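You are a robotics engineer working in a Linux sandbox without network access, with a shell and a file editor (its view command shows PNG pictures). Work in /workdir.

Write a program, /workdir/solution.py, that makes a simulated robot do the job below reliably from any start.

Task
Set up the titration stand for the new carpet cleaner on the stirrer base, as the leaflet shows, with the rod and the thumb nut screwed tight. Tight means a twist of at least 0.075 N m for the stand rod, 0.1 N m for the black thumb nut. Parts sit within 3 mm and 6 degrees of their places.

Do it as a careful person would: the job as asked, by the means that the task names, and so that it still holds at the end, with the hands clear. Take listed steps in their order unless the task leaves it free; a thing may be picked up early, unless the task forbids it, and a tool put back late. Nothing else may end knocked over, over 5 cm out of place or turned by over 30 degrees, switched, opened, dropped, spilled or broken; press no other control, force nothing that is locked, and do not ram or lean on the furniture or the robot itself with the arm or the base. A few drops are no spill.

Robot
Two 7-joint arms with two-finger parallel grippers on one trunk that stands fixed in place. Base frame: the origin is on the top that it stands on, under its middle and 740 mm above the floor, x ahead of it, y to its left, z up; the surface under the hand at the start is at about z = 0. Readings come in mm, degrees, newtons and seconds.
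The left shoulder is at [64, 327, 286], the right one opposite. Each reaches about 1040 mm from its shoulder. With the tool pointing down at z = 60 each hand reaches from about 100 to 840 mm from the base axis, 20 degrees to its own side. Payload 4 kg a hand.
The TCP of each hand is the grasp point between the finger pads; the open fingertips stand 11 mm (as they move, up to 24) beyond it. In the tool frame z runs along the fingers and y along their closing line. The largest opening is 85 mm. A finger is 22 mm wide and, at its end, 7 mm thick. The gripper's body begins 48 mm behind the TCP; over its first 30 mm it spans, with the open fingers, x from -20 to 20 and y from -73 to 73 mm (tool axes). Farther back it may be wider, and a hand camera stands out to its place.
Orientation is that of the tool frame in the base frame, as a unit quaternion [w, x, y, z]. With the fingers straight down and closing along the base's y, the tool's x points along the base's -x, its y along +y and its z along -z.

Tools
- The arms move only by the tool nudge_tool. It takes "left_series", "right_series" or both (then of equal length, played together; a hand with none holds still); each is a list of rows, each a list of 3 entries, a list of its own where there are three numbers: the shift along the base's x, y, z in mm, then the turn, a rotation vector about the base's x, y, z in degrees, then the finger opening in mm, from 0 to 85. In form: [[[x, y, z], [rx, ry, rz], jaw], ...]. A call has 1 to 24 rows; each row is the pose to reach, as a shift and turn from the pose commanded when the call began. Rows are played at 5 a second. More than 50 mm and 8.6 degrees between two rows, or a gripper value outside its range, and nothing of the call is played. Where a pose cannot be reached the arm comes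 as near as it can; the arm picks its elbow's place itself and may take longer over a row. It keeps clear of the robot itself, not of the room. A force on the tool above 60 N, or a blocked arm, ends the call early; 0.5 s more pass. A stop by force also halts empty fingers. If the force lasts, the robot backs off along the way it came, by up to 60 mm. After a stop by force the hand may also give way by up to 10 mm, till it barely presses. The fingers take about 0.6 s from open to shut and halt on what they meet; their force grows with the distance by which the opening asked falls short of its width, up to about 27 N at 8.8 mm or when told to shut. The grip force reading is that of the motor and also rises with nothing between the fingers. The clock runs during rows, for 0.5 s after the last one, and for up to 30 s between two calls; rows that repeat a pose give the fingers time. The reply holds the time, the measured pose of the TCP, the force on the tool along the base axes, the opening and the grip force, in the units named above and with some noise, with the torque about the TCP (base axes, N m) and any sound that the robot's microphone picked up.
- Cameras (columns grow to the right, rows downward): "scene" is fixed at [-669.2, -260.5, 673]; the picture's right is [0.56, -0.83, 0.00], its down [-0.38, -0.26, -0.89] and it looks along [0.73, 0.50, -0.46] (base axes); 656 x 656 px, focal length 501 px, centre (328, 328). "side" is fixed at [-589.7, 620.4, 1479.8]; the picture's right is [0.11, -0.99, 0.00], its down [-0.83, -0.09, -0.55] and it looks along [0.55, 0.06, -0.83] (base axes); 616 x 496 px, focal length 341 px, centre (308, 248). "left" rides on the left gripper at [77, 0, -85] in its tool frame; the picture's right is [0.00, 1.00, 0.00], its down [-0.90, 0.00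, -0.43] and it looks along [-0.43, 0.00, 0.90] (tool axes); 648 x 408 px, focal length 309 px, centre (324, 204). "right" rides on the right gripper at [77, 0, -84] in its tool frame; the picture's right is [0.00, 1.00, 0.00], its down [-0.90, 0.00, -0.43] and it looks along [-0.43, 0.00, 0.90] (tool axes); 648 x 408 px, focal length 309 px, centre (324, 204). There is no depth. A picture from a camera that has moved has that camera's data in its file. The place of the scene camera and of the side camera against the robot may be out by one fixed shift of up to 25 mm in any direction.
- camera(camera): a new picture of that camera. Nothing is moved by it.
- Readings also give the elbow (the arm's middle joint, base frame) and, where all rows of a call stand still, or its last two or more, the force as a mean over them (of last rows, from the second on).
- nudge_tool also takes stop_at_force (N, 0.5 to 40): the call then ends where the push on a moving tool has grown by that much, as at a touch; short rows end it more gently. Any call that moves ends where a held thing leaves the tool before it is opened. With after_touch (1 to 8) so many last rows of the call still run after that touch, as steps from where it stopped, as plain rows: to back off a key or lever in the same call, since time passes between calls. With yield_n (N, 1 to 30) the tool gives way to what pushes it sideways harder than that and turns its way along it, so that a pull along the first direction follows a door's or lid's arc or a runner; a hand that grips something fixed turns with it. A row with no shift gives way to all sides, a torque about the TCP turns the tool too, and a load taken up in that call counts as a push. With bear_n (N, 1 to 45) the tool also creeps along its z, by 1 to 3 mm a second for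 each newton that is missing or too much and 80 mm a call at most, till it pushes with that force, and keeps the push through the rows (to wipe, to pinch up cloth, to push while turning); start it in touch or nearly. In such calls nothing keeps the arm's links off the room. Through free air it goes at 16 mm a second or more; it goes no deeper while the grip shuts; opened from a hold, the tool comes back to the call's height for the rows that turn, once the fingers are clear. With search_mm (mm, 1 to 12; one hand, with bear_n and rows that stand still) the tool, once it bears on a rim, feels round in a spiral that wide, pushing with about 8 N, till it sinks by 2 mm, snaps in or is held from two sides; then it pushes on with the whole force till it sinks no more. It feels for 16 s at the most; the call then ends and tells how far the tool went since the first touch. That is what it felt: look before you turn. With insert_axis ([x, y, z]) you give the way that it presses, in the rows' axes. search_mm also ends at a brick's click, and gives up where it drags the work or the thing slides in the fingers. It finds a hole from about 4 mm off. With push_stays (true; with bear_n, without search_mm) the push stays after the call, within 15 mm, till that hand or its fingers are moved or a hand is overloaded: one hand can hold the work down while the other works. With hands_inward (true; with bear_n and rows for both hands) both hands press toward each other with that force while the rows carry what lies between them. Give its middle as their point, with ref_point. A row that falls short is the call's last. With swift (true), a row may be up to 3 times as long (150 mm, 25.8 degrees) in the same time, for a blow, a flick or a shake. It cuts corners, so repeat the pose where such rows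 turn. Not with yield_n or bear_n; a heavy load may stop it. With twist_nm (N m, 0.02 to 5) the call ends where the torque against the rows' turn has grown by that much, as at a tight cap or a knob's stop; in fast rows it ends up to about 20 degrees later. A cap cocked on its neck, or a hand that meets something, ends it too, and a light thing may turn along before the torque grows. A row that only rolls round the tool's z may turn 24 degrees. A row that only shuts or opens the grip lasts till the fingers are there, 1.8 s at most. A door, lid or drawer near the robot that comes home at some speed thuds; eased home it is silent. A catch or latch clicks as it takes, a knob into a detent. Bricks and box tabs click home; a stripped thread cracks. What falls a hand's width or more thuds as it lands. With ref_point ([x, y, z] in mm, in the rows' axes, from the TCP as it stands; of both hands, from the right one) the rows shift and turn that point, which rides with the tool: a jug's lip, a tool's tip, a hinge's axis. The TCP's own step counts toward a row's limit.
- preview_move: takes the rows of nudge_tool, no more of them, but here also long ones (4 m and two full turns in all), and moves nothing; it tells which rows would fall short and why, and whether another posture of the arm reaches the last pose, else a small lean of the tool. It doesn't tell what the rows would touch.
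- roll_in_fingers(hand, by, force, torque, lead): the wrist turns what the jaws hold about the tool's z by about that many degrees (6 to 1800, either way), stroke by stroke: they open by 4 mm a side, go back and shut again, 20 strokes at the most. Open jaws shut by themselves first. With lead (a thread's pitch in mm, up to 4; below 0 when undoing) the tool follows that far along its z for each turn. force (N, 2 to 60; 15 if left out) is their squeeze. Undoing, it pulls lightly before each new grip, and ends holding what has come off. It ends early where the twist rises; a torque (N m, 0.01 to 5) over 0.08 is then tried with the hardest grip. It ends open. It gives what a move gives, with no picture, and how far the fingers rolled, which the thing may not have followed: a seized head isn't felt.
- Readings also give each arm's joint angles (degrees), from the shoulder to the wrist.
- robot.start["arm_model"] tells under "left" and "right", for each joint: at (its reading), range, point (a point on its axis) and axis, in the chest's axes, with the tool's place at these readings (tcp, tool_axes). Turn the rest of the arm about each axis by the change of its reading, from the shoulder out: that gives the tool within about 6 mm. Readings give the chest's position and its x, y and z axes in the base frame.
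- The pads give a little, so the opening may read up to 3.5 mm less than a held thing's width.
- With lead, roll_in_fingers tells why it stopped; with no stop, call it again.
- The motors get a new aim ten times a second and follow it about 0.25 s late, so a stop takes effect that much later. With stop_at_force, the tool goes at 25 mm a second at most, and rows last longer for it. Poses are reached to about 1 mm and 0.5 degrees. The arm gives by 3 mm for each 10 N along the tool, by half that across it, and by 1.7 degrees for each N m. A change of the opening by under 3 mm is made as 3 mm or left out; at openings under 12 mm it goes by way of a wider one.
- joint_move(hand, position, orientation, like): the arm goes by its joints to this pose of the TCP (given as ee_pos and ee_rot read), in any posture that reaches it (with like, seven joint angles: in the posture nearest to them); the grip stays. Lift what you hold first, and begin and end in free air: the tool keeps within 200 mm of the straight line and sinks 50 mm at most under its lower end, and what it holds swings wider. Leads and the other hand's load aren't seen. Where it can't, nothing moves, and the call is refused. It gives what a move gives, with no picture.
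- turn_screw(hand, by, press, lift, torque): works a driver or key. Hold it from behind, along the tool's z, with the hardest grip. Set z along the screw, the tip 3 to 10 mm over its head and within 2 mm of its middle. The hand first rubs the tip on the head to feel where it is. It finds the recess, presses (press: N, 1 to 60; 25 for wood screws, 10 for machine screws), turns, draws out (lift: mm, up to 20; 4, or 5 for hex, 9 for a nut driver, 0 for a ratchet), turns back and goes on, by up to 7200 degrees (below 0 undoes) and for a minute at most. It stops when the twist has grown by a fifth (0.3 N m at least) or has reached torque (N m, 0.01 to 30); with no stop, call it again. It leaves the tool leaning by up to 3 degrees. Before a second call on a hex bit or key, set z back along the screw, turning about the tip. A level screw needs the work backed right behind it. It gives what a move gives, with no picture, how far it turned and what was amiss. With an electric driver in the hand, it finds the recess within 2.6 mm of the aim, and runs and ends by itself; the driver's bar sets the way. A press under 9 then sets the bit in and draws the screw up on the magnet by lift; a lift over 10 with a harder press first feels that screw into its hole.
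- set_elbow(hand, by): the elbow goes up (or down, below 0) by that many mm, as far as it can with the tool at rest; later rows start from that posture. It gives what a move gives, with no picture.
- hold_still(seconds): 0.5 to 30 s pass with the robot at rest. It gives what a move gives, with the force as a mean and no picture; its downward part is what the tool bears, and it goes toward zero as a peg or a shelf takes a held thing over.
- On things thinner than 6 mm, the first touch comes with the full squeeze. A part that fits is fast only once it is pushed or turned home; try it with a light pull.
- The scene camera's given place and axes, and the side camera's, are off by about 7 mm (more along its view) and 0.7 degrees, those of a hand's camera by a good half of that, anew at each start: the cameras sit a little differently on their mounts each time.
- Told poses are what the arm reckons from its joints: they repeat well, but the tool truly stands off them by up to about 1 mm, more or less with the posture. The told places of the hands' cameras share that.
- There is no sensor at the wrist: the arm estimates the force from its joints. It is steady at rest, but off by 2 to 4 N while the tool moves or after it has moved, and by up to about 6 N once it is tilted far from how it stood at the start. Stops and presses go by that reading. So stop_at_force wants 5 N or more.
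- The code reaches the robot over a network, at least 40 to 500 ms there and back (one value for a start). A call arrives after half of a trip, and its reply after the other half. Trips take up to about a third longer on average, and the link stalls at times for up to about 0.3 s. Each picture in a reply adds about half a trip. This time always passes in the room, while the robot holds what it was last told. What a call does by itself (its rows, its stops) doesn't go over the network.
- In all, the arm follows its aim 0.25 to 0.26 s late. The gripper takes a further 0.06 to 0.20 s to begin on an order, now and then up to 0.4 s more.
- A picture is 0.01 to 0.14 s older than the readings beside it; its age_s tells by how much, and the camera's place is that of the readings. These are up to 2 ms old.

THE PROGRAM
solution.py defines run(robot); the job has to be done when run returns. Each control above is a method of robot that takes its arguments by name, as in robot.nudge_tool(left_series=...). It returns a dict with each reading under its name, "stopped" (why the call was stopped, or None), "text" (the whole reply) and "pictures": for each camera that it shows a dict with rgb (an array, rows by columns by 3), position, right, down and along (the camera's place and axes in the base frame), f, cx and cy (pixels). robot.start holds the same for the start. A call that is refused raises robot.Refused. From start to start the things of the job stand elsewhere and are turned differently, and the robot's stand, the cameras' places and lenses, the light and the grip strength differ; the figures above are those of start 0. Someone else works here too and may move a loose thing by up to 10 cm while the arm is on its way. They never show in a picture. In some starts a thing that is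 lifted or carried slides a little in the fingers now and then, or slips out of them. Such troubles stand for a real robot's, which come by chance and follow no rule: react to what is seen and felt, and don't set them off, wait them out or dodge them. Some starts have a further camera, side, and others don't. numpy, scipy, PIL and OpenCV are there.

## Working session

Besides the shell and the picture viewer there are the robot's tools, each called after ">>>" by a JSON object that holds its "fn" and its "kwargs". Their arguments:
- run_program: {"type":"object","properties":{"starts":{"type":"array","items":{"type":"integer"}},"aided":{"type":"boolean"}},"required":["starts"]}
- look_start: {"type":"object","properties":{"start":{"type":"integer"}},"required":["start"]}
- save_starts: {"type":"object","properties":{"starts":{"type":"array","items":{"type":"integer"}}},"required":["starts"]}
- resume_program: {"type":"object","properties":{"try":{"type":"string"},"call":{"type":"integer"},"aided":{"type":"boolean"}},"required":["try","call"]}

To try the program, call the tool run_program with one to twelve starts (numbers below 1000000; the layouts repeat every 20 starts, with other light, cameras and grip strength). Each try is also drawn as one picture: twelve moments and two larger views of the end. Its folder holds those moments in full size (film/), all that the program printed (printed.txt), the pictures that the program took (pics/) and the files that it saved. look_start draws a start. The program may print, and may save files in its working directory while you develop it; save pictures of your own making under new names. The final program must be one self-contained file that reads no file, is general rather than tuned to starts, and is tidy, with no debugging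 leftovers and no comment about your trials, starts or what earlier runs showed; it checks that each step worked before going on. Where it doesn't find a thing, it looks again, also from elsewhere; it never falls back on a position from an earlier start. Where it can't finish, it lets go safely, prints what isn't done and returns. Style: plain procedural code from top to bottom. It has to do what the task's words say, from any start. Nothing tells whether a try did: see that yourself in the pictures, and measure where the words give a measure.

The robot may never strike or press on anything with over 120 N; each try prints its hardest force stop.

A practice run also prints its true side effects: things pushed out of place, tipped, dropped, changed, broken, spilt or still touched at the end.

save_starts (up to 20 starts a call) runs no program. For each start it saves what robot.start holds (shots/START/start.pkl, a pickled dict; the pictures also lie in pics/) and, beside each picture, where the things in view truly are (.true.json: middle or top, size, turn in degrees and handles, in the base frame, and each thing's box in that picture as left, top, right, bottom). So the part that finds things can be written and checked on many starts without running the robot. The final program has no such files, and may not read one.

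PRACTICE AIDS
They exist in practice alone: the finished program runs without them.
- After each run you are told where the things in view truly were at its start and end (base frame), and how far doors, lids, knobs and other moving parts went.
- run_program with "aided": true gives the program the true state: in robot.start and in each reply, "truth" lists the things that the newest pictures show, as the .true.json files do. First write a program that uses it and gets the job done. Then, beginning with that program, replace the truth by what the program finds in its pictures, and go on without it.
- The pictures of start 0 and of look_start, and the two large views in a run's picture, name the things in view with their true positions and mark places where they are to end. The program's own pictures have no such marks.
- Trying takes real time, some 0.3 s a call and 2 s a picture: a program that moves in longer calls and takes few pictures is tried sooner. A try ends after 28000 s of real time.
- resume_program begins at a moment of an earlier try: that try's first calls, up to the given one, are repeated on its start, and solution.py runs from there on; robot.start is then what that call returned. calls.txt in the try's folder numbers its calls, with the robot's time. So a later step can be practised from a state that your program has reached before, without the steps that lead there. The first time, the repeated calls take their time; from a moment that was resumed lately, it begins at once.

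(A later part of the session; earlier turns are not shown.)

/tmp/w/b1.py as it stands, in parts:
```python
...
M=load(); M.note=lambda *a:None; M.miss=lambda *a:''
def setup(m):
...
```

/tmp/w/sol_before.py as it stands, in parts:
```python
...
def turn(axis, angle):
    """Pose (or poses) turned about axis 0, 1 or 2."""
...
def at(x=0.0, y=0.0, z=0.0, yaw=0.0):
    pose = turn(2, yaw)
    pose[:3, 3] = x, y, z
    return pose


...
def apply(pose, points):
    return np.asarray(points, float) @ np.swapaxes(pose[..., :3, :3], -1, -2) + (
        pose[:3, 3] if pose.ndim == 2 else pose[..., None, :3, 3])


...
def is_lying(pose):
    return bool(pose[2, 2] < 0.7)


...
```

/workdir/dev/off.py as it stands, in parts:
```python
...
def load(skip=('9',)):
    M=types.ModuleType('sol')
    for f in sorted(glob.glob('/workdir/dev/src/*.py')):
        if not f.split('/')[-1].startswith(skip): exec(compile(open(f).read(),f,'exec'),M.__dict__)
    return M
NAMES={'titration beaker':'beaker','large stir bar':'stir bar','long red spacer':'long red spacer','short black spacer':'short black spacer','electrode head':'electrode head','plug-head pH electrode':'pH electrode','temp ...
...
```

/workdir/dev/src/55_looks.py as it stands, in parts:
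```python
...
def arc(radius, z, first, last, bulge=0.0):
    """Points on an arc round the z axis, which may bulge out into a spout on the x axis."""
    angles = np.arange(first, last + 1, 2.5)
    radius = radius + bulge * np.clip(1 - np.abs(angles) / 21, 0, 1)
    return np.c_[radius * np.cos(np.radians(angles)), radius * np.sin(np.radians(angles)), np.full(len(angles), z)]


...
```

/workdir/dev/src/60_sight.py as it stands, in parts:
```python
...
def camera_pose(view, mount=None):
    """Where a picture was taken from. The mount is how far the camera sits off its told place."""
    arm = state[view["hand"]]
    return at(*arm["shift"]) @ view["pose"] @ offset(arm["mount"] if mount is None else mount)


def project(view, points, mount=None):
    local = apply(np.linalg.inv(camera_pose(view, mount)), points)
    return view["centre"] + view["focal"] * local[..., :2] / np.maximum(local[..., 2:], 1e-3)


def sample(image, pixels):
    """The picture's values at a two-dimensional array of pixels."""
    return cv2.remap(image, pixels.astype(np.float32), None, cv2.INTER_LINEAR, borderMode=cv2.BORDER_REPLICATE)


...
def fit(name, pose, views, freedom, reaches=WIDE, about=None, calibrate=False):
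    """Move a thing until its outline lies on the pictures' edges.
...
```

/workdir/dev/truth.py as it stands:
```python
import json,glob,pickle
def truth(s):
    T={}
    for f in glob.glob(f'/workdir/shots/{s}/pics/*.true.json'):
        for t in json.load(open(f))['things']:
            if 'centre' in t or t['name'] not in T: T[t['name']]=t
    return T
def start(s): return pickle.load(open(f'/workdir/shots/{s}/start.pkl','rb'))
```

```bash
cd /workdir; cat dev/src/65_search.py; cat /tmp/w/ed.py /tmp/w/b1.py /tmp/w/hf.py /tmp/w/hv.py /tmp/w/v1.py dev/resume.py dev/build.sh; ls /tmp/w/*.pkl; ls runs | tail -40; nproc
```

```text
# ---------------------------------------------------------------- searching pictures

def likeness(view, colour):
    """How much each pixel looks like a colour, from 0 to 1. A glint is a thin bright line, ink a dark one."""
    logs = np.log(view["image"] + 6)
    tints = cv2.transform(logs, np.array([[1 / 3, 1 / 3, 1 / 3], [1, -1, 0], [0, -1, 1]]))
    if colour == "glint":
        return np.clip((cv2.morphologyEx(tints[..., 0], cv2.MORPH_TOPHAT, np.ones((7, 7))) - 0.03) / 0.13, 0, 1)
    if colour == "ink":
        return np.clip((cv2.morphologyEx(logs.max(-1), cv2.MORPH_BLACKHAT, np.ones((7, 7))) - 0.03) / 0.3, 0, 1)
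    few = tints[::4, ::4].reshape(-1, 3)
    off_green = np.abs(few[:, 1] + few[:, 2] + 0.33)
    table = np.median(few[np.argsort(off_green)[:max(300, np.sum(off_green < 0.12))]], 0)
    middle, stray = np.array(COLOURS[colour])
    away = cv2.transform(tints, np.c_[np.diag(1 / stray), -(table + middle) / stray])
    return np.exp(-cv2.transform(away * away, np.ones((1, 3))) ** 2)


def evidence(views, colour, points, weights):
    """How much the pictures show a colour at an array of points, with a weight for each picture and point."""
    total = np.zeros(points.shape[:2], np.float32)
    for view, weight in zip(views, weights):
        if weight.any():
            total += weight * sample(likeness(view, colour), project(view, points))
    return total / (sum(weights) + 0.1)


def candidates(name, spots, views, centre, reach, count):
    """The places on the table, within reach of a point, where the pictures' colours suit a thing's spots best."""
    cell = 2.5 if name in PARTS else 4.0
    size = max(np.abs(points[:, :2]).max() for _, _, points in spots)
    steps = np.arange(-reach - size, reach + size, cell)
    grid = np.stack(np.meshgrid(steps + centre[0], steps + centre[1], [0.0]), -1)[:, :, 0]
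    coarse, solids = grid[2::4, 2::4] + spots[0][2][0] * UP, screens_for(name)
    weights = [cv2.resize(in_sight(view, coarse.reshape(-1, 3), solids).reshape(coarse.shape[:2]).astype(np.float32),
                          grid.shape[:2]) for view in views]
    if not any(weight.any() for weight in weights):
        return []
    unseen = 0.1 / (sum(weights) + 0.1)
    maps = [weight * (evidence(views, colour, grid + points[0] * UP, weights) + unseen * (weight < 0))
            for colour, weight, points in spots]
    marks = [spaced(points, max(cell, size / 6))[:, :3] for _, _, points in spots]
    is_round = all(np.ptp(np.linalg.norm(points[:, :2], axis=1)) < 0.1 for _, _, points in spots)
    best, best_yaw = np.full(grid.shape[:2], -1.0), np.zeros(grid.shape[:2])
    for yaw in np.arange(0, 360, 360 if is_round else min(15, 250 / size)):
        score = np.zeros(grid.shape[:2], np.float32)
        for values, points in zip(maps, marks):
            shifts = np.rint(apply(turn(2, yaw), points) / cell).astype(int)
            score += sum(np.roll(values, (-y, -x), (0, 1)) for x, y, _ in shifts) / len(shifts)
        best_yaw[score > best] = yaw
        best = np.maximum(best, score)
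    best[np.abs(grid - centre)[..., :2].max(-1) > reach] = -1
    found = []
    for _ in range(count):
        peak = np.unravel_index(best.argmax(), best.shape)
        found.append((best[peak], at(*grid[peak], best_yaw[peak])))
        best[np.linalg.norm(grid - grid[peak], axis=-1) < 15] = -1
    return found


def turned_to_mark(name, pose, views):
    """A round part's pose, turned about its axis to where the pictures show its spout, tap or label."""
    turns, score = turn(2, np.arange(0.0, 360, 1.25)), 0
    solids = screens_for(name) + placed(pose, [solid for solid in SHAPES[name] if solid[2] and name != "beaker"])
    for colour, weight, mark in LOOKS[name]["mark"]:
        ring, index = np.unique(apply(turns, mark).round(2).reshape(-1, 3), axis=0, return_inverse=True)
        points, onward = apply(pose, ring), apply(pose @ turn(2, 5.0), ring)
        weights = [in_sight(view, points, solids) * ((project(view, onward) - project(view, points)) ** 2).sum(-1)
                   for view in views]
        shown = evidence(views, colour, points[None], weights)[0]
        score = score + weight * shown[index.reshape(len(turns), -1)].mean(1)
    return pose @ turns[score.argmax()]


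def on_table(name, pose):
    """The pose, raised or lowered until the part rests on the table."""
    body = [solid for solid in SHAPES[name] if solid[2]] or SHAPES[name]
    rims = np.vstack([rim(solid, level) for solid in body for level in (1, -1)])
    return raised(pose, -apply(pose, rims)[:, 2].min())


def fallen_look(name):
    """A round part's pose as it lies along the x axis, and the spots that it then shows."""
    lean, colour, first, last = LOOKS[name]["fallen"]
    length, width = height_of(name), 2 * max(solid[2] for solid in SHAPES[name])
    rest = on_table(name, turn(1, lean) @ at(z=-length / 2))
    level = apply(rest, [0, 0, length / 2])[2]
    return rest, [(colour, 0.5, row((first - length / 2, last - length / 2), 0, level)),
                  ("table", -0.5, row((3 - length / 2, length / 2 - 3), 0, level)),
                  ("table", 0.6, rim(box(length + 14, width + 14, level, level)))]


def find(name, views, centre, reach, fallen=False):
    """Search the pictures for a thing on the table, and note its pose. Tells whether it was found."""
    rests = [(np.eye(4), LOOKS[name]["spots"])] if "spots" in LOOKS[name] else []
    best = SURE
    for rest, spots in rests + ([fallen_look(name)] if fallen and "fallen" in LOOKS[name] else []):
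        for score, place in candidates(name, spots, views, centre * [1, 1, 0], reach, 3):
            for pose in [place @ rest, place @ turn(2, 180.0) @ rest][:(1 + is_lying(rest)) * (score > best)]:
                pose, support = fit(name, pose, views, FLAT)
                if "mark" in LOOKS[name]:
                    pose = turned_to_mark(name, pose, views)
                if is_lying(rest):
                    pose = on_table(name, fit(name, pose, views, (2, 2, 1.5, 0, 2, 2), NARROW)[0])
                pose, support = fit(name, pose, views, FLAT, NARROW)
                note("    find", name, "lying" * bool(is_lying(rest)), "%.2f %.2f" % (score, support), miss(name, pose))  # dev
                if score * support > best:
                    best, world[name] = score * support, pose
    return best > SURE
def sub(f,a,b,n=1):
    p='/workdir/dev/src/'+f; s=open(p).read(); assert s.count(a)>=1,(f,a)
    if n==1: assert s.count(a)==1,(f,a,s.count(a))
    open(p,'w').write(s.replace(a,b))
def between(f,a,b,new):
    p='/workdir/dev/src/'+f; s=open(p).read(); i=s.index(a); j=s.index(b,i) if b else len(s)
    open(p,'w').write(s[:i]+new+s[j:])
import sys; sys.path.insert(0,'/workdir/dev')
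from off import *; from data import *
M=load(); M.note=lambda *a:None; M.miss=lambda *a:''
def setup(m):
    M.world.clear(); M.world.update(m['world']); M.seated[:]=m['seated']
    M.state.update(clutter=85)
    for h in M.HANDS: M.state[h]=dict(mount=m['cal'][h][0],shift=m['cal'][h][1],load=m['load'] if h==m['hand'] else None,jaw=m['opening'])
    from scipy.spatial.transform import Rotation
    x,y,z,w=Rotation.from_matrix(m['tool'][:3,:3]).as_quat()
    R={m['hand']+'_ee_pos':m['tool'][:3,3],m['hand']+'_ee_rot':[w,x,y,z],m['hand']+'_opening':m['opening']}
    for h in M.HANDS: R[h+'_joint angles']=m['joints'][h]
    M.state['readings']=R
    v=M.view_of(m['hand'],m['pic'])
    return v
def bar_views():
    for run in ['025_start2','025_start5','025_start16','025_start19']:
        for m in metas(run):
            if m['tag'].startswith('look_into') or m['caller']=='look_into_beaker':
                yield run,m
if __name__=='__main__':
    ims=[];cnt={}
    for run,m in bar_views():
        cnt[run]=cnt.get(run,0)+1
        if cnt[run] not in (1,2,5,9,12): continue
        v=setup(m); c=M.project(v,M.seat_of('stir bar')[:3,3]); x,y=int(c[0]),int(c[1])
        im=m['pic']['rgb'][max(0,y-60):y+60,x-60:x+60]
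        ims.append(lab(cv2.resize(im,None,fx=3,fy=3,interpolation=cv2.INTER_CUBIC),'%s %d h%.0f'%(run,cnt[run],M.camera_pose(v)[2,3])))
    print(cnt); tile(ims,W=1850)
from b1 import *
import pickle,sys
np.set_printoptions(precision=1,suppress=True,linewidth=200)
name=sys.argv[1]
ds=pickle.load(open('/tmp/w/hold_%s.pkl'%name.replace(' ','_'),'rb'))
TN={v:k for k,v in NAMES.items()}
res=[]
for m in ds:
    if m['caller'] not in ('put','lower'): continue
    v=setup(m); hold=m['load'][1]; grip=np.linalg.inv(hold)
    about=M.at(*grip[:3,3],np.degrees(np.arctan2(-grip[0,1],grip[1,1])))
    p0=v['tool']@hold
    if M.is_lying(p0): continue
    t=[t for t in m['truth'] if t['name']==TN[name]]
    a,sa=M.fit(name,p0,[v],(0,0.5,3,0,0,2),M.NARROW,about)
    b,sb=M.fit(name,p0,[v],(0,0.5,3,float(sys.argv[3]),float(sys.argv[2]),2),M.WIDE,about)
    d=np.linalg.inv(p0@about)@b@about
    rv=M.step_between(np.eye(4),d)[1]
    print(m['run'],'%6.0f'%m['t'],m['caller'],'%.2f %.2f'%(sa,sb),d[:3,3],rv,'true tilt',t[0]['tilt'] if t else None, 'z err %.1f %.1f'%(a[2,3]-t[0]['foot_top_z'][0],b[2,3]-t[0]['foot_top_z'][0]) if t else '')
    res.append(rv)
print(np.mean(res,0),np.std(res,0)*10)
from b1 import *
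import pickle,sys
ds=pickle.load(open('/tmp/w/hold_stand_rod.pkl','rb')); ims=[]
for m in ds:
    if m['caller'] not in ('put','lower'): continue
    v=setup(m); p0=v['tool']@m['load'][1]
    c=M.project(v,M.apply(p0,[0,0,0])); x,y=int(c[0]),int(c[1])
    im=cv2.resize(m['pic']['rgb'][y-35:y+35,x-22:x+22],None,fx=4,fy=4,interpolation=cv2.INTER_CUBIC)
    for q in M.project(v,M.apply(p0,M.circle(6,0)))[::9]: cv2.circle(im,(int((q[0]-x+22.5)*4),int((q[1]-y+35.5)*4)),1,(255,0,0),-1)
    ims.append(lab(im,m['run'][1:3]+'_'+m['run'][9:]))
tile(ims)
import sys; sys.path.insert(0,'/workdir/dev')
from data import *
ims=[]
for p in sys.argv[1:]:
    r,n=p.split(':'); f=glob.glob('/workdir/runs/%s/pics/%s_*.png'%(r,n))[0]
    ims.append(lab(cv2.imread(f)[:,:,::-1].copy(),p))
tile(ims)
# resume.py RUN T [N]: dev build that goes on from the picture nearest to time T (hands empty), for N parts
import sys,os,pickle,base64,re
sys.path.insert(0,'/tmp/w')
from b1 import *
run,t=sys.argv[1],float(sys.argv[2]); n=int(sys.argv[3]) if len(sys.argv)>3 else 99
m=min(metas(run),key=lambda m:abs(m['t']-t)); assert m['load'] is None
blob=base64.b64encode(pickle.dumps(dict(world={k:v.tolist() for k,v in m['world'].items()},seated=m['seated'],cal={h:[x.tolist() for x in c] for h,c in m['cal'].items()}))).decode()
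os.system('sh /workdir/dev/build.sh')
open('/workdir/solution.py','a').write('''

import base64
_S = pickle.loads(base64.b64decode(%r))
_install, _count = install, [0]
def survey():
    world.update({k: np.array(v) for k, v in _S['world'].items()}); seated[:] = _S['seated']; state['clutter'] = CLUTTER
    for h in HANDS:
        state[h].update(mount=np.array(_S['cal'][h][0]), shift=np.array(_S['cal'][h][1]), jaw=max(0.0, min(85.0, opening_of(h))))
        state[h]['aim'] = measured(h)
def install(name):
    if name in _S['seated'] or _count[0] >= %d: return
    _count[0] += 1
    _install(name)
''' % (blob,n))
calls=[l.split() for l in open('/workdir/runs/%s/calls.txt'%run)]
c=min([c for c in calls if c[3]=='camera'],key=lambda c:abs(float(c[1])-m['t']))
print('t',m['t'],m['tag'],m['seated'],'call',c)
#!/bin/sh
# build.sh [final]
if [ "$1" = final ]; then
  cat /workdir/dev/src/[1-8]*.py | grep -v '# dev$' > /workdir/solution.py
else
  cat /workdir/dev/src/*.py > /workdir/solution.py
fi
python3 -m py_compile /workdir/solution.py; wc -l /workdir/solution.py
/tmp/w/bad0.pkl
/tmp/w/bad1.pkl
/tmp/w/badl0.pkl
/tmp/w/badl1.pkl
/tmp/w/bars.pkl
/tmp/w/hd2.pkl
/tmp/w/hold_beaker.pkl
/tmp/w/hold_burette.pkl
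/tmp/w/hold_burette_arm.pkl
/tmp/w/hold_electrode_head.pkl
/tmp/w/hold_funnel.pkl
/tmp/w/hold_green_vial.pkl
/tmp/w/hold_long_red_spacer.pkl
/tmp/w/hold_pH_electrode.pkl
/tmp/w/hold_short_black_spacer.pkl
/tmp/w/hold_stand_rod.pkl
/tmp/w/hold_stir_bar.pkl
/tmp/w/hold_temperature_probe.pkl
/tmp/w/hold_thumb_nut.pkl
/tmp/w/hold_yellow_vial.pkl
/tmp/w/ims0.pkl
/tmp/w/ims2.pkl
/tmp/w/vs_026_start2.pkl
/tmp/w/vs_026_start5.pkl
/tmp/w/vs_027_start0.pkl
/tmp/w/vs_027_start3.pkl
/tmp/w/vs_028_start22.pkl
/tmp/w/vs_028_start24.pkl
/tmp/w/vs_028_start25.pkl
/tmp/w/vs_028_start26.pkl
/tmp/w/vs_028_start27.pkl
/tmp/w/vs_028_start29.pkl
/tmp/w/vs_028_start30.pkl
/tmp/w/vs_028_start32.pkl
/tmp/w/vs_028_start33.pkl
/tmp/w/vsets.pkl
030_start55
030_start56
030_start59
031_start37
031_start38
031_start40
031_start42
031_start45
031_start46
031_start47
031_start51
031_start56
031_start59
032_start26
032_start28
032_start35
032_start49
032_start50
032_start52
033_start50
034_start45
035_start50
036_start60
036_start61
036_start62
036_start63
036_start64
036_start65
036_start66
036_start67
036_start68
036_start69
036_start70
036_start71
037_start60
037_start64
037_start68
037_start70
038_start60
039_start60
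2
```

```bash
cd /tmp/w; cat /workdir/dev/data.py /workdir/dev/off.py | head -80; cat > e1.py <<'EOF'
from b1 import *
import pickle,sys
np.set_printoptions(precision=1,suppress=True,linewidth=200)
ds=pickle.load(open('/tmp/w/hold_stand_rod.pkl','rb'))
TN={v:k for k,v in NAMES.items()}
for m in ds:
    if m['caller'] not in ('put','lower'): continue
    v=setup(m); name='stand rod'; hold=m['load'][1]; grip=np.linalg.inv(hold)
    about=M.at(*grip[:3,3],np.degrees(np.arctan2(-grip[0,1],grip[1,1])))
    p0=v['tool']@hold
    if M.is_lying(p0): continue
    t=[t for t in m['truth'] if t['name']==TN[name]]
    a,sa=M.fit(name,p0,[v],(0,0.5,3,0,0,2),M.NARROW,about)
    eye=M.apply(np.linalg.inv(a@about),M.camera_pose(v)[:3,3])
    swings=np.arange(-6,6.01,0.1)
    poses=a@about@M.turn(1,swings)@np.linalg.inv(about)
    e=M.apply(np.linalg.inv(a),M.camera_pose(v)[:3,3]); facing=M.turn(2,np.degrees(np.arctan2(e[1],e[0])))
    br=np.log(v['image'].mean(-1)+6)
    inner,outer=(M.sample(br,M.project(v,M.apply(poses@facing,M.arc(6,0,-60,60)+[s,0,0]))) for s in (-0.8,0.8))
    sc=np.tanh((outer-inner)/0.5).mean(-1)
    i=sc.argmax(); far=np.abs(swings-swings[i])>0.9
    print(m['run'],'%6.0f'%m['t'],m['caller'],'%.2f'%sa,'swing %.1f score %.2f next %.2f'%(swings[i],sc[i],sc[far].max()),'h %.0f'%(a[2,3]-45),'true',t[0]['tilt'] if t else None,'tooltilt %.0f'%np.degrees(np.arccos(-v['tool'][2,2])), 'zerr %.1f'%(a[2,3]-t[0]['foot_top_z'][0]) if t else '')
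print(t)
EOF
python3 e1.py
```

```text
import pickle,glob,numpy as np,cv2
RUNS=['017_start%d'%i for i in range(10)]+['021_start%d'%i for i in (10,11,12,13,14,15,16,17,18,19,21,23)]
def metas(run):
    out=[]
    with open('/workdir/runs/%s/meta.pkl'%run,'rb') as f:
        while True:
            try: out.append(pickle.load(f))
            except EOFError: return out
def tile(ims,path='/workdir/dev/m.png',W=1950):
    x=y=h=0;pos=[]
    for im in ims:
        if x+im.shape[1]>W and x>0: x=0;y+=h;h=0
        pos.append((x,y));x+=im.shape[1]+2;h=max(h,im.shape[0]+2)
    C=np.zeros((y+h,max(p[0]+im.shape[1] for p,im in zip(pos,ims)),3),np.uint8)
    for (x,y),im in zip(pos,ims): C[y:y+im.shape[0],x:x+im.shape[1]]=im
    cv2.imwrite(path,C[:,:,::-1])
def lab(im,t):
    im=np.ascontiguousarray(im); cv2.putText(im,t,(3,12),cv2.FONT_HERSHEY_SIMPLEX,.42,(255,255,0),1,cv2.LINE_AA); return im
# offline helpers: load the sources into one namespace
import sys,glob,types,json,pickle,numpy as np
sys.path.insert(0,'/workdir/dev')
from truth import truth,start
np.set_printoptions(precision=2,suppress=True,linewidth=170)
def load(skip=('9',)):
    M=types.ModuleType('sol')
    for f in sorted(glob.glob('/workdir/dev/src/*.py')):
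        if not f.split('/')[-1].startswith(skip): exec(compile(open(f).read(),f,'exec'),M.__dict__)
    return M
NAMES={'titration beaker':'beaker','large stir bar':'stir bar','long red spacer':'long red spacer','short black spacer':'short black spacer','electrode head':'electrode head','plug-head pH electrode':'pH electrode','temperature probe':'temperature probe','short burette':'burette','burette arm':'burette arm','burette funnel':'funnel','green cleaner vial':'green vial','yellow cleaner vial':'yellow vial','stand rod':'stand rod','black thumb nut':'thumb nut','leaflet':'leaflet','titration stirrer base':'stand'}
def pose_of(M,t):
    n=NAMES[t['name']]; T=M.at(t['centre'][0],t['centre'][1],t['foot_top_z'][0],t['yaw'])
    return T@M.at(y={'stand':6.5,'burette':-4.5,'leaflet':-96.5}.get(n,0))
def true_world(M,things):
    W={NAMES[t['name']]:pose_of(M,t) for t in things if t['name'] in NAMES and 'centre' in t}
    if 'stand' in W: W['rack']=W['stand']@M.at(250,40)
    return W
028_start22    258 put 0.85 swing -0.0 score 0.62 next 0.04 h 90 true 0 tooltilt 0 zerr -0.2
028_start24    202 put 0.61 swing -0.5 score 0.51 next 0.10 h 90 true 0 tooltilt nan zerr 0.5
028_start25    207 put 0.82 swing -0.6 score 0.56 next 0.04 h 90 true 0 tooltilt 0 zerr -1.4
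028_start26    222 put 0.63 swing 0.7 score 0.61 next 0.05 h 90 true 0 tooltilt 0 zerr 0.4
028_start27    207 put 0.88 swing -0.0 score 0.66 next 0.18 h 90 true 0 tooltilt 0 zerr -0.4
028_start28    239 put 0.75 swing -0.5 score 0.64 next 0.06 h 90 true 0 tooltilt 0 zerr 0.0
028_start29    212 put 0.80 swing -0.0 score 0.65 next 0.14 h 90 true 0 tooltilt 0 zerr -0.4
028_start30    260 put 0.84 swing -0.2 score 0.53 next 0.08 h 90 true 0 tooltilt 0 zerr 0.9
028_start32    235 put 0.79 swing -0.4 score 0.57 next 0.06 h 90 true 0 tooltilt 0 zerr 0.5
028_start33    244 put 0.84 swing -0.0 score 0.59 next 0.02 h 90 true 0 tooltilt 0 zerr 0.5
028_start34    243 put 0.81 swing -0.1 score 0.57 next 0.03 h 90 true 0 tooltilt 0 zerr 1.0
028_start39    242 put 0.74 swing -0.0 score 0.64 next 0.06 h 90 true 0 tooltilt 0 zerr 0.4
029_start26    338 put 0.74 swing -0.4 score 0.60 next 0.04 h 90 true 0 tooltilt 0 zerr 1.0
029_start32    238 put 0.73 swing -0.5 score 0.59 next 0.05 h 89 true 0 tooltilt 0 zerr -0.6
029_start36    332 put 0.79 swing 0.7 score 0.72 next 0.09 h 91 true 0 tooltilt 0 zerr 1.7
029_start36    347 lower 0.86 swing 0.9 score 0.25 next 0.11 h 19 true 1 tooltilt 0 zerr 0.9
029_start39    371 put 0.88 swing -0.2 score 0.48 next 0.09 h 90 true 0 tooltilt 0 zerr -0.2
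031_start37    209 put 0.56 swing -0.5 score 0.53 next 0.05 h 90 true 0 tooltilt 1 zerr 1.4
031_start38    233 put 0.85 swing -0.1 score 0.62 next 0.05 h 91 true 0 tooltilt 0 zerr 0.7
031_start40    247 put 0.72 swing 0.1 score 0.55 next 0.07 h 90 true 0 tooltilt 0 zerr -0.3
031_start42    233 put 0.86 swing -0.2 score 0.67 next 0.04 h 90 true 0 tooltilt 0 zerr -0.4
031_start45    211 put 0.66 swing -0.7 score 0.60 next 0.03 h 89 true 0 tooltilt 0 zerr -0.0
031_start46    207 put 0.85 swing -0.1 score 0.62 next 0.12 h 91 true 0 tooltilt 0 zerr 1.2
031_start47    223 put 0.88 swing -0.0 score 0.67 next 0.04 h 91 true 0 tooltilt 0 zerr 1.2
031_start51    233 put 0.69 swing 0.2 score 0.46 next 0.03 h 88 true 0 tooltilt 0 zerr -1.6
031_start56    203 put 0.91 swing -0.0 score 0.60 next 0.12 h 88 true 0 tooltilt 0 zerr -0.6
031_start59    220 put 0.79 swing -0.3 score 0.61 next 0.02 h 90 true 0 tooltilt 0 zerr 0.0
032_start26    345 put 0.75 swing -0.2 score 0.43 next 0.05 h 91 true 0 tooltilt 0 zerr 0.5
032_start28    352 put 0.76 swing 0.1 score 0.64 next 0.08 h 89 true 0 tooltilt 0 zerr -0.7
032_start35    220 put 0.66 swing 0.1 score 0.67 next 0.03 h 91 true 0 tooltilt 0 zerr -0.2
032_start49    241 put 0.80 swing -0.0 score 0.64 next 0.07 h 90 true 0 tooltilt 0 zerr 0.4
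032_start50    231 put 0.84 swing -0.0 score 0.60 next 0.09 h 90 true 0 tooltilt 0 zerr -0.1
032_start52    202 put 0.62 swing -0.5 score 0.57 next 0.17 h 90 true 0 tooltilt 0 zerr 0.3
037_start60    225 put 0.65 swing -0.2 score 0.62 next 0.07 h 90 true 1 tooltilt 0 zerr -0.4
037_start64    211 put 0.79 swing 0.1 score 0.67 next 0.08 h 91 true 0 tooltilt 0 zerr 0.5
037_start68    212 put 0.62 swing -0.0 score 0.55 next 0.07 h 90 true 0 tooltilt 0 zerr 1.4
037_start70    235 put 0.82 swing -0.0 score 0.60 next 0.03 h 90 true 0 tooltilt 0 zerr 0.0
[{'name': 'stand rod', 'centre': [386.0, -95.0, 226.0], 'size': [12.0, 12.0, 183.0], 'yaw': -120.0, 'tilt': 0, 'foot_top_z': [135.0, 318.0]}]/tmp/w/e1.py:22: RuntimeWarning: invalid value encountered in arccos
  print(m['run'],'%6.0f'%m['t'],m['caller'],'%.2f'%sa,'swing %.1f score %.2f next %.2f'%(swings[i],sc[i],sc[far].max()),'h %.0f'%(a[2,3]-45),'true',t[0]['tilt'] if t else None,'tooltilt %.0f'%np.degrees(np.arccos(-v['tool'][2,2])), 'zerr %.1f'%(a[2,3]-t[0]['foot_top_z'][0]) if t else '')
```

```bash
cd /workdir; ls runs/038_start60 runs/039_start60 runs/038_start60/pics runs/039_start60/pics | head -60; cat runs/039_start60/printed.txt | head -30; ls runs/036_start64/pics | wc -l; sed -n 1,5p runs/036_start64/calls.txt; cat runs/036_start64/printed.txt
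```

```text
runs/038_start60:
calls.txt
film
film.png
pics
printed.txt
solution.py

runs/038_start60/pics:
179_right.json
179_right.png
180_right.json
180_right.png

runs/039_start60:
calls.txt
film
film.png
pics
printed.txt
solution.py

runs/039_start60/pics:
203_right.json
203_right.png
204_scene.json
204_scene.png
206_right.json
206_right.png
207_scene.json
207_scene.png
209_right.json
209_right.png
210_scene.json
210_scene.png
212_right.json
212_right.png
213_scene.json
213_scene.png
215_right.json
215_right.png
216_scene.json
216_scene.png
218_right.json
218_right.png
219_scene.json
219_scene.png
221_right.json
221_right.png
222_scene.json
222_scene.png
224_right.json
224_right.png
225_scene.json
225_scene.png
354.3 [274.4, 13.4, 213.7] [0.003, 0.867, 0.498, 0.003] [0.6, -0.6, 0.9] [0.22, 0.13, -0.08] 11.6 None
    {'name': 'stand rod', 'centre': [274.0, 12.0, 155.0], 'size': [12.0, 12.0, 183.0], 'yaw': -156.0, 'tilt': 4, 'foot_top_z': [63.0, 247.0]}
    {'name': 'stand rod', 'centre': [274.0, 12.0, 155.0], 'size': [12.0, 12.0, 183.0], 'yaw': -156.0, 'tilt': 4, 'foot_top_z': [63.0, 247.0]}
356.0 [274.9, 12.6, 210.4] [0.003, 0.867, 0.498, 0.003] [1.0, -0.3, 0.7] [-0.01, 0.25, 0.06] 11.6 None
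    {'name': 'stand rod', 'centre': [275.0, 11.0, 152.0], 'size': [12.0, 12.0, 183.0], 'yaw': -156.0, 'tilt': 4, 'foot_top_z': [60.0, 244.0]}
    {'name': 'stand rod', 'centre': [275.0, 11.0, 152.0], 'size': [12.0, 12.0, 183.0], 'yaw': -156.0, 'tilt': 4, 'foot_top_z': [60.0, 244.0]}
357.8 [275.0, 12.9, 207.7] [0.003, 0.867, 0.498, 0.003] [1.0, -0.2, 1.1] [0.08, 0.16, 0.04] 11.6 None
    {'name': 'stand rod', 'centre': [275.0, 11.0, 149.0], 'size': [12.0, 12.0, 183.0], 'yaw': -156.0, 'tilt': 4, 'foot_top_z': [57.0, 240.0]}
    {'name': 'stand rod', 'centre': [275.0, 11.0, 149.0], 'size': [12.0, 12.0, 183.0], 'yaw': -156.0, 'tilt': 4, 'foot_top_z': [57.0, 240.0]}
359.6 [274.8, 12.8, 203.9] [0.003, 0.867, 0.498, 0.003] [1.0, -0.4, 0.9] [0.19, 0.15, 0.01] 11.6 None
    {'name': 'stand rod', 'centre': [275.0, 11.0, 145.0], 'size': [12.0, 12.0, 183.0], 'yaw': -156.0, 'tilt': 4, 'foot_top_z': [53.0, 237.0]}
    {'name': 'stand rod', 'centre': [275.0, 11.0, 145.0], 'size': [12.0, 12.0, 183.0], 'yaw': -156.0, 'tilt': 4, 'foot_top_z': [54.0, 237.0]}
361.4 [274.7, 12.7, 201.5] [0.003, 0.867, 0.498, 0.003] [1.0, -0.1, 0.7] [0.16, 0.12, 0.06] 11.6 None
    {'name': 'stand rod', 'centre': [275.0, 11.0, 143.0], 'size': [12.0, 12.0, 183.0], 'yaw': -156.0, 'tilt': 4, 'foot_top_z': [51.0, 235.0]}
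    {'name': 'stand rod', 'centre': [275.0, 11.0, 143.0], 'size': [12.0, 12.0, 183.0], 'yaw': -156.0, 'tilt': 4, 'foot_top_z': [51.0, 235.0]}
363.2 [274.6, 12.6, 197.7] [0.003, 0.867, 0.498, 0.003] [0.2, -0.7, 1.3] [0.15, 0.02, -0.01] 11.6 None
    {'name': 'stand rod', 'centre': [275.0, 11.0, 139.0], 'size': [12.0, 12.0, 183.0], 'yaw': -156.0, 'tilt': 4, 'foot_top_z': [47.0, 231.0]}
    {'name': 'stand rod', 'centre': [275.0, 11.0, 139.0], 'size': [12.0, 12.0, 183.0], 'yaw': -156.0, 'tilt': 4, 'foot_top_z': [47.0, 231.0]}
365.0 [274.8, 13.0, 195.9] [0.003, 0.867, 0.498, 0.003] [0.0, -1.0, 0.7] [0.22, 0.09, -0.01] 11.6 None
    {'name': 'stand rod', 'centre': [275.0, 11.0, 137.0], 'size': [12.0, 12.0, 183.0], 'yaw': -156.0, 'tilt': 4, 'foot_top_z': [45.0, 229.0]}
    {'name': 'stand rod', 'centre': [275.0, 11.0, 137.0], 'size': [12.0, 12.0, 183.0], 'yaw': -156.0, 'tilt': 4, 'foot_top_z': [45.0, 229.0]}
366.8 [274.5, 13.2, 195.6] [0.004, 0.867, 0.498, 0.004] [0.5, -1.0, 5.8] [-0.03, 0.03, 0.1] 11.6 None
    {'name': 'stand rod', 'centre': [274.0, 11.0, 137.0], 'size': [12.0, 12.0, 183.0], 'yaw': -156.0, 'tilt': 4, 'foot_top_z': [45.0, 229.0]}
    {'name': 'stand rod', 'centre': [274.0, 11.0, 137.0], 'size': [12.0, 12.0, 183.0], 'yaw': -156.0, 'tilt': 4, 'foot_top_z': [45.0, 229.0]}
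340
1 1.4 s nudge_tool
2 3.2 s nudge_tool
3 4.6 s nudge_tool
4 6.4 s nudge_tool
5 15.8 s joint_move
thumb nut: the thumb nut is not where it was
The titration stand is set up.
```

```bash
cd /workdir/runs; for r in 028_start24 028_start25 028_start26 028_start28 029_start32 029_start36 031_start37 031_start45 032_start52 037_start60; do echo "== $r"; awk '/plan stand rod/{f=1} /SEAT stand rod/{if(f){print; exit}} f' $r/log.txt | grep -E 'down|hold|recog|SEAT' | cut -c1-150; done
```

```text
== 028_start24
 186.4     recognise stand rod 0.74 err [0.6 0.1 0. ] yaw -0 tilt 0
 188.5     recognise stand rod 0.84 err [0.3 0.2 0. ] yaw -0 tilt 0
 195.6     hold stand rod 0.62 op 12.0 [-0.   0.8  0. ] err [-0.5  0.4  0. ] yaw -0 tilt 0
 198.8     hold stand rod 0.70 op 12.0 [-0.  -0.2 -0.2] err [-0.2  0.4  0.1] yaw -0 tilt 0
 202.1     hold stand rod 0.61 op 12.0 [ 0.  -0.   0.6] err [-0.4 -1.3  0.5] yaw -0 tilt 0
 215.3     down 6.6 [0. 0.] lag [-0.1 -0.2] [ 0.2 -0.2] [2.4, -0.7, 1.5] stopped in row 5 (left hand): the force on the tool changed 
 217.9 SEAT stand rod err [ -0.2  -1.2 -84. ] yaw 0 tilt 0
== 028_start25
 189.3     recognise stand rod 0.74 err [-0.3  0.3  0. ] yaw 0 tilt 0
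 191.5     recognise stand rod 0.86 err [-0.6  0.3  0. ] yaw 0 tilt 0
 198.8     hold stand rod 0.68 op 11.9 [-0.   0.4  0. ] err [-1.   0.4  0. ] yaw 0 tilt 0
 201.9     hold stand rod 0.74 op 11.9 [-0.  -0.2 -0.3] err [-0.9  0.8 -0.3] yaw 0 tilt 0
 206.7     hold stand rod 0.82 op 11.9 [-0.   1.3 -0.4] err [ 0.8 -0.6 -1.4] yaw -0 tilt 0
 220.2     down 5.2 [0. 0.] lag [ 0.  -0.3] [ 0.5 -0.2] [-0.1, -0.5, 1.9] stopped in row 6 (left hand): the force on the tool changed 
 222.8 SEAT stand rod err [  1.1   0.1 -85. ] yaw 0 tilt 0
== 028_start26
 203.2     recognise stand rod 0.73 err [ 0.1 -0.4  0. ] yaw 0 tilt 0
 205.7     recognise stand rod 0.82 err [0.1 0.1 0. ] yaw 0 tilt 0
 213.3     hold stand rod 0.67 op 12.2 [-0.  -0.8  0. ] err [ 0.9 -0.1  0. ] yaw 0 tilt 0
 216.9     hold stand rod 0.76 op 12.2 [0. 0. 0.] err [-0.1  0.3 -0.5] yaw 0 tilt 0
 222.2     hold stand rod 0.77 op 12.2 [-0.  -0.2 -1.8] err [-1.5  2.  -1.8] yaw -0 tilt 0
 236.1     down 4.4 [0. 0.] lag [0.3 0.4] [-1.8  0.3] [-2.7, 0.4, -2.3] stopped in row 5 (left hand): the force on the tool changed 
 239.5 SEAT stand rod err [ -1.1   1.6 -84. ] yaw 0 tilt 0
== 028_start28
 218.4     recognise stand rod 0.81 err [0.2 0.2 0. ] yaw -0 tilt 0
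 221.5     recognise stand rod 0.82 err [0.2 0.  0. ] yaw -0 tilt 0
 230.2     hold stand rod 0.78 op 11.9 [-0.   0.7  0. ] err [-0.5  0.2  0. ] yaw -0 tilt 0
 234.3     hold stand rod 0.89 op 11.9 [-0.  -0.2 -0.3] err [-0.5 -0.1 -0.2] yaw -0 tilt 0
 238.8     hold stand rod 0.75 op 11.9 [0.  0.3 0.3] err [ 0.4 -1.3  0. ] yaw -0 tilt 0
 253.9     down 5.9 [0. 0.] lag [-0.3 -0.1] [-0.2 -0.4] [0.1, 0.3, -1.0] stopped in row 5 (left hand): the force on the tool changed 
 257.1 SEAT stand rod err [  1.   -0.5 -84. ] yaw 0 tilt 0
== 029_start32
 216.8     recognise stand rod 0.75 err [0.1 0.1 0. ] yaw 0 tilt 0
 219.8     recognise stand rod 0.85 err [ 0.1 -0.   0. ] yaw 0 tilt 0
 228.2     hold stand rod 0.72 op 12.1 [-0.   0.3  0. ] err [-0.2  0.1 -0. ] yaw 0 tilt 0
 232.2     hold stand rod 0.85 op 12.1 [ 0.   0.2 -0.3] err [ 0.3  0.  -0.6] yaw 0 tilt 0
 237.9     hold stand rod 0.73 op 12.1 [ 0.  -0.6  0.1] err [ 0.8  0.1 -0.6] yaw -0 tilt 0
 252.6     down 5.8 [0. 0.] lag [0.1 0.5] [ 0.7 -0.3] [-0.9, 0.3, 2.8] stopped in row 6 (left hand): the force on the tool changed 
 255.7 SEAT stand rod err [  0.3   0.1 -84. ] yaw 0 tilt 0
== 029_start36
 214.1     recognise stand rod 0.81 err [-0.8  0.5  0. ] yaw -0 tilt 0
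 216.8     recognise stand rod 0.84 err [-1.   0.9  0. ] yaw -0 tilt 0
 224.9     hold stand rod 0.71 op 12.0 [0. 1. 0.] err [-0.9  1.1 -0. ] yaw -0 tilt 0
 228.6     hold stand rod 0.85 op 12.0 [-0.  -0.6 -0.7] err [-0.7  0.8 -0.2] yaw -0 tilt 0
 311.9     recognise stand rod 0.92 err [-0.4 -0.6  0. ] yaw 145 tilt 0
 314.7     recognise stand rod 0.91 err [-0.5 -0.7  0. ] yaw 145 tilt 0
 322.7     hold stand rod 0.77 op 12.0 [-0.   0.9  0. ] err [-0.4 -0.6  0. ] yaw 145 tilt 0
 326.2     hold stand rod 0.69 op 12.0 [ 0.  -0.4  0.8] err [-0.5 -1.   0.7] yaw 145 tilt 0
 332.4     hold stand rod 0.79 op 12.0 [-0.   0.5  0.6] err [-1.2  1.8  1.7] yaw 145 tilt 0
 345.1     down 14.9 [0. 0.] lag [0.4 0.2] [0.6 0.1] [1.4, 0.5, -0.7] stopped in row 20 (left hand): the force on the tool changed
 347.4     hold stand rod 0.86 op 12.0 [-0.   0.1 -0.2] err [-1.2  1.3  0.9] yaw 146 tilt 1
 351.6     down 7.2 [0. 0.] lag [-0.5 -0.2] [-0.9  1.6] [1.0, 2.5, -0.2] stopped in row 8 (left hand): the force on the tool changed 
 354.6 SEAT stand rod err [ -1.4   0.7 -12. ] yaw 146 tilt 1
== 031_start37
 193.1     recognise stand rod 0.68 err [-0.5  0.7  0. ] yaw 0 tilt 0
 195.3     recognise stand rod 0.81 err [-0.5  0.5  0. ] yaw 0 tilt 0
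 202.2     hold stand rod 0.36 op 12.0 [-0. -0.  0.] err [ 0.5 -0.5  0. ] yaw 0 tilt 0
 205.3     hold stand rod 0.65 op 12.0 [-0.   0.7  0.9] err [ 0.1 -0.2  1.3] yaw 0 tilt 0
 208.7     hold stand rod 0.56 op 12.0 [0.  0.3 0.7] err [-0.1 -0.   1.4] yaw -0 tilt 0
 221.9     down 7.9 [0. 0.] lag [-0.4 -0.6] [ 0.1 -0.9] [0.0, 1.4, 1.2] stopped in row 5 (left hand): the force on the tool changed 
 224.6 SEAT stand rod err [  0.7  -0.6 -83. ] yaw 0 tilt 0
== 031_start45
 194.0     recognise stand rod 0.76 err [-0.2  0.3  0. ] yaw 0 tilt 0
 196.1     recognise stand rod 0.82 err [-0.4  0.2  0. ] yaw 0 tilt 0
 203.4     hold stand rod 0.78 op 12.0 [0.  0.5 0. ] err [-0.8  0.3  0. ] yaw 0 tilt 0
 206.5     hold stand rod 0.77 op 12.0 [-0.  -0.2  0.2] err [-0.2  0.   0.4] yaw 0 tilt 0
 211.4     hold stand rod 0.66 op 12.0 [-0.   0.5 -0.6] err [ 0.5 -0.4 -0. ] yaw 0 tilt 0
 224.8     down 5.7 [0. 0.] lag [0.4 0.1] [ 0.9 -0.5] [-0.7, -1.6, 1.9] stopped in row 6 (left hand): the force on the tool changed 
 227.4 SEAT stand rod err [  0.8   0.6 -83. ] yaw 0 tilt 0
== 032_start52
 185.2     recognise stand rod 0.73 err [-0.1 -0.8  0. ] yaw 0 tilt 0
 187.2     recognise stand rod 0.85 err [-0.1 -0.8  0. ] yaw 0 tilt 0
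 194.1     hold stand rod 0.75 op 11.9 [0.  0.8 0. ] err [ 0.2 -0.6  0. ] yaw 0 tilt 0
 197.0     hold stand rod 0.84 op 11.9 [-0.  -0.1 -0. ] err [-0.4 -0.4 -0.2] yaw 0 tilt 0
 201.7     hold stand rod 0.62 op 11.9 [ 0.  -0.8  0.5] err [ 0.3 -0.9  0.3] yaw -0 tilt 0
 214.7     down 6.5 [0. 0.] lag [ 0.1 -0.3] [ 0.6 -0.4] [-0.1, 0.4, 0.9] stopped in row 6 (left hand): the force on the tool changed 
 217.2 SEAT stand rod err [  0.4  -1.1 -84. ] yaw 0 tilt 0
== 037_start60
 207.5     recognise stand rod 0.78 err [-0.7  0.5  0. ] yaw 0 tilt 0
 210.0     recognise stand rod 0.75 err [-0.8  0.6  0. ] yaw 0 tilt 0
 217.7     hold stand rod 0.77 op 12.0 [-0.   1.3  0. ] err [-1.1 -0.   0. ] yaw 0 tilt 0
 221.2     hold stand rod 0.73 op 12.0 [-0.  -0.5  0.3] err [-0.5  0.7  0.4] yaw 0 tilt 0
 224.9     hold stand rod 0.65 op 12.0 [-0.   0.1 -0.5] err [-0.1 -0.2 -0.4] yaw -0 tilt 1
 239.1     down 6.3 [0. 0.] lag [ 0. -0.] [-0.  -0.3] [-1.0, 1.3, -0.2] stopped in row 6 (left hand): the force on the tool changed 
 242.2 SEAT stand rod err [ -0.4  -1.1 -84. ] yaw 0 tilt 1
```

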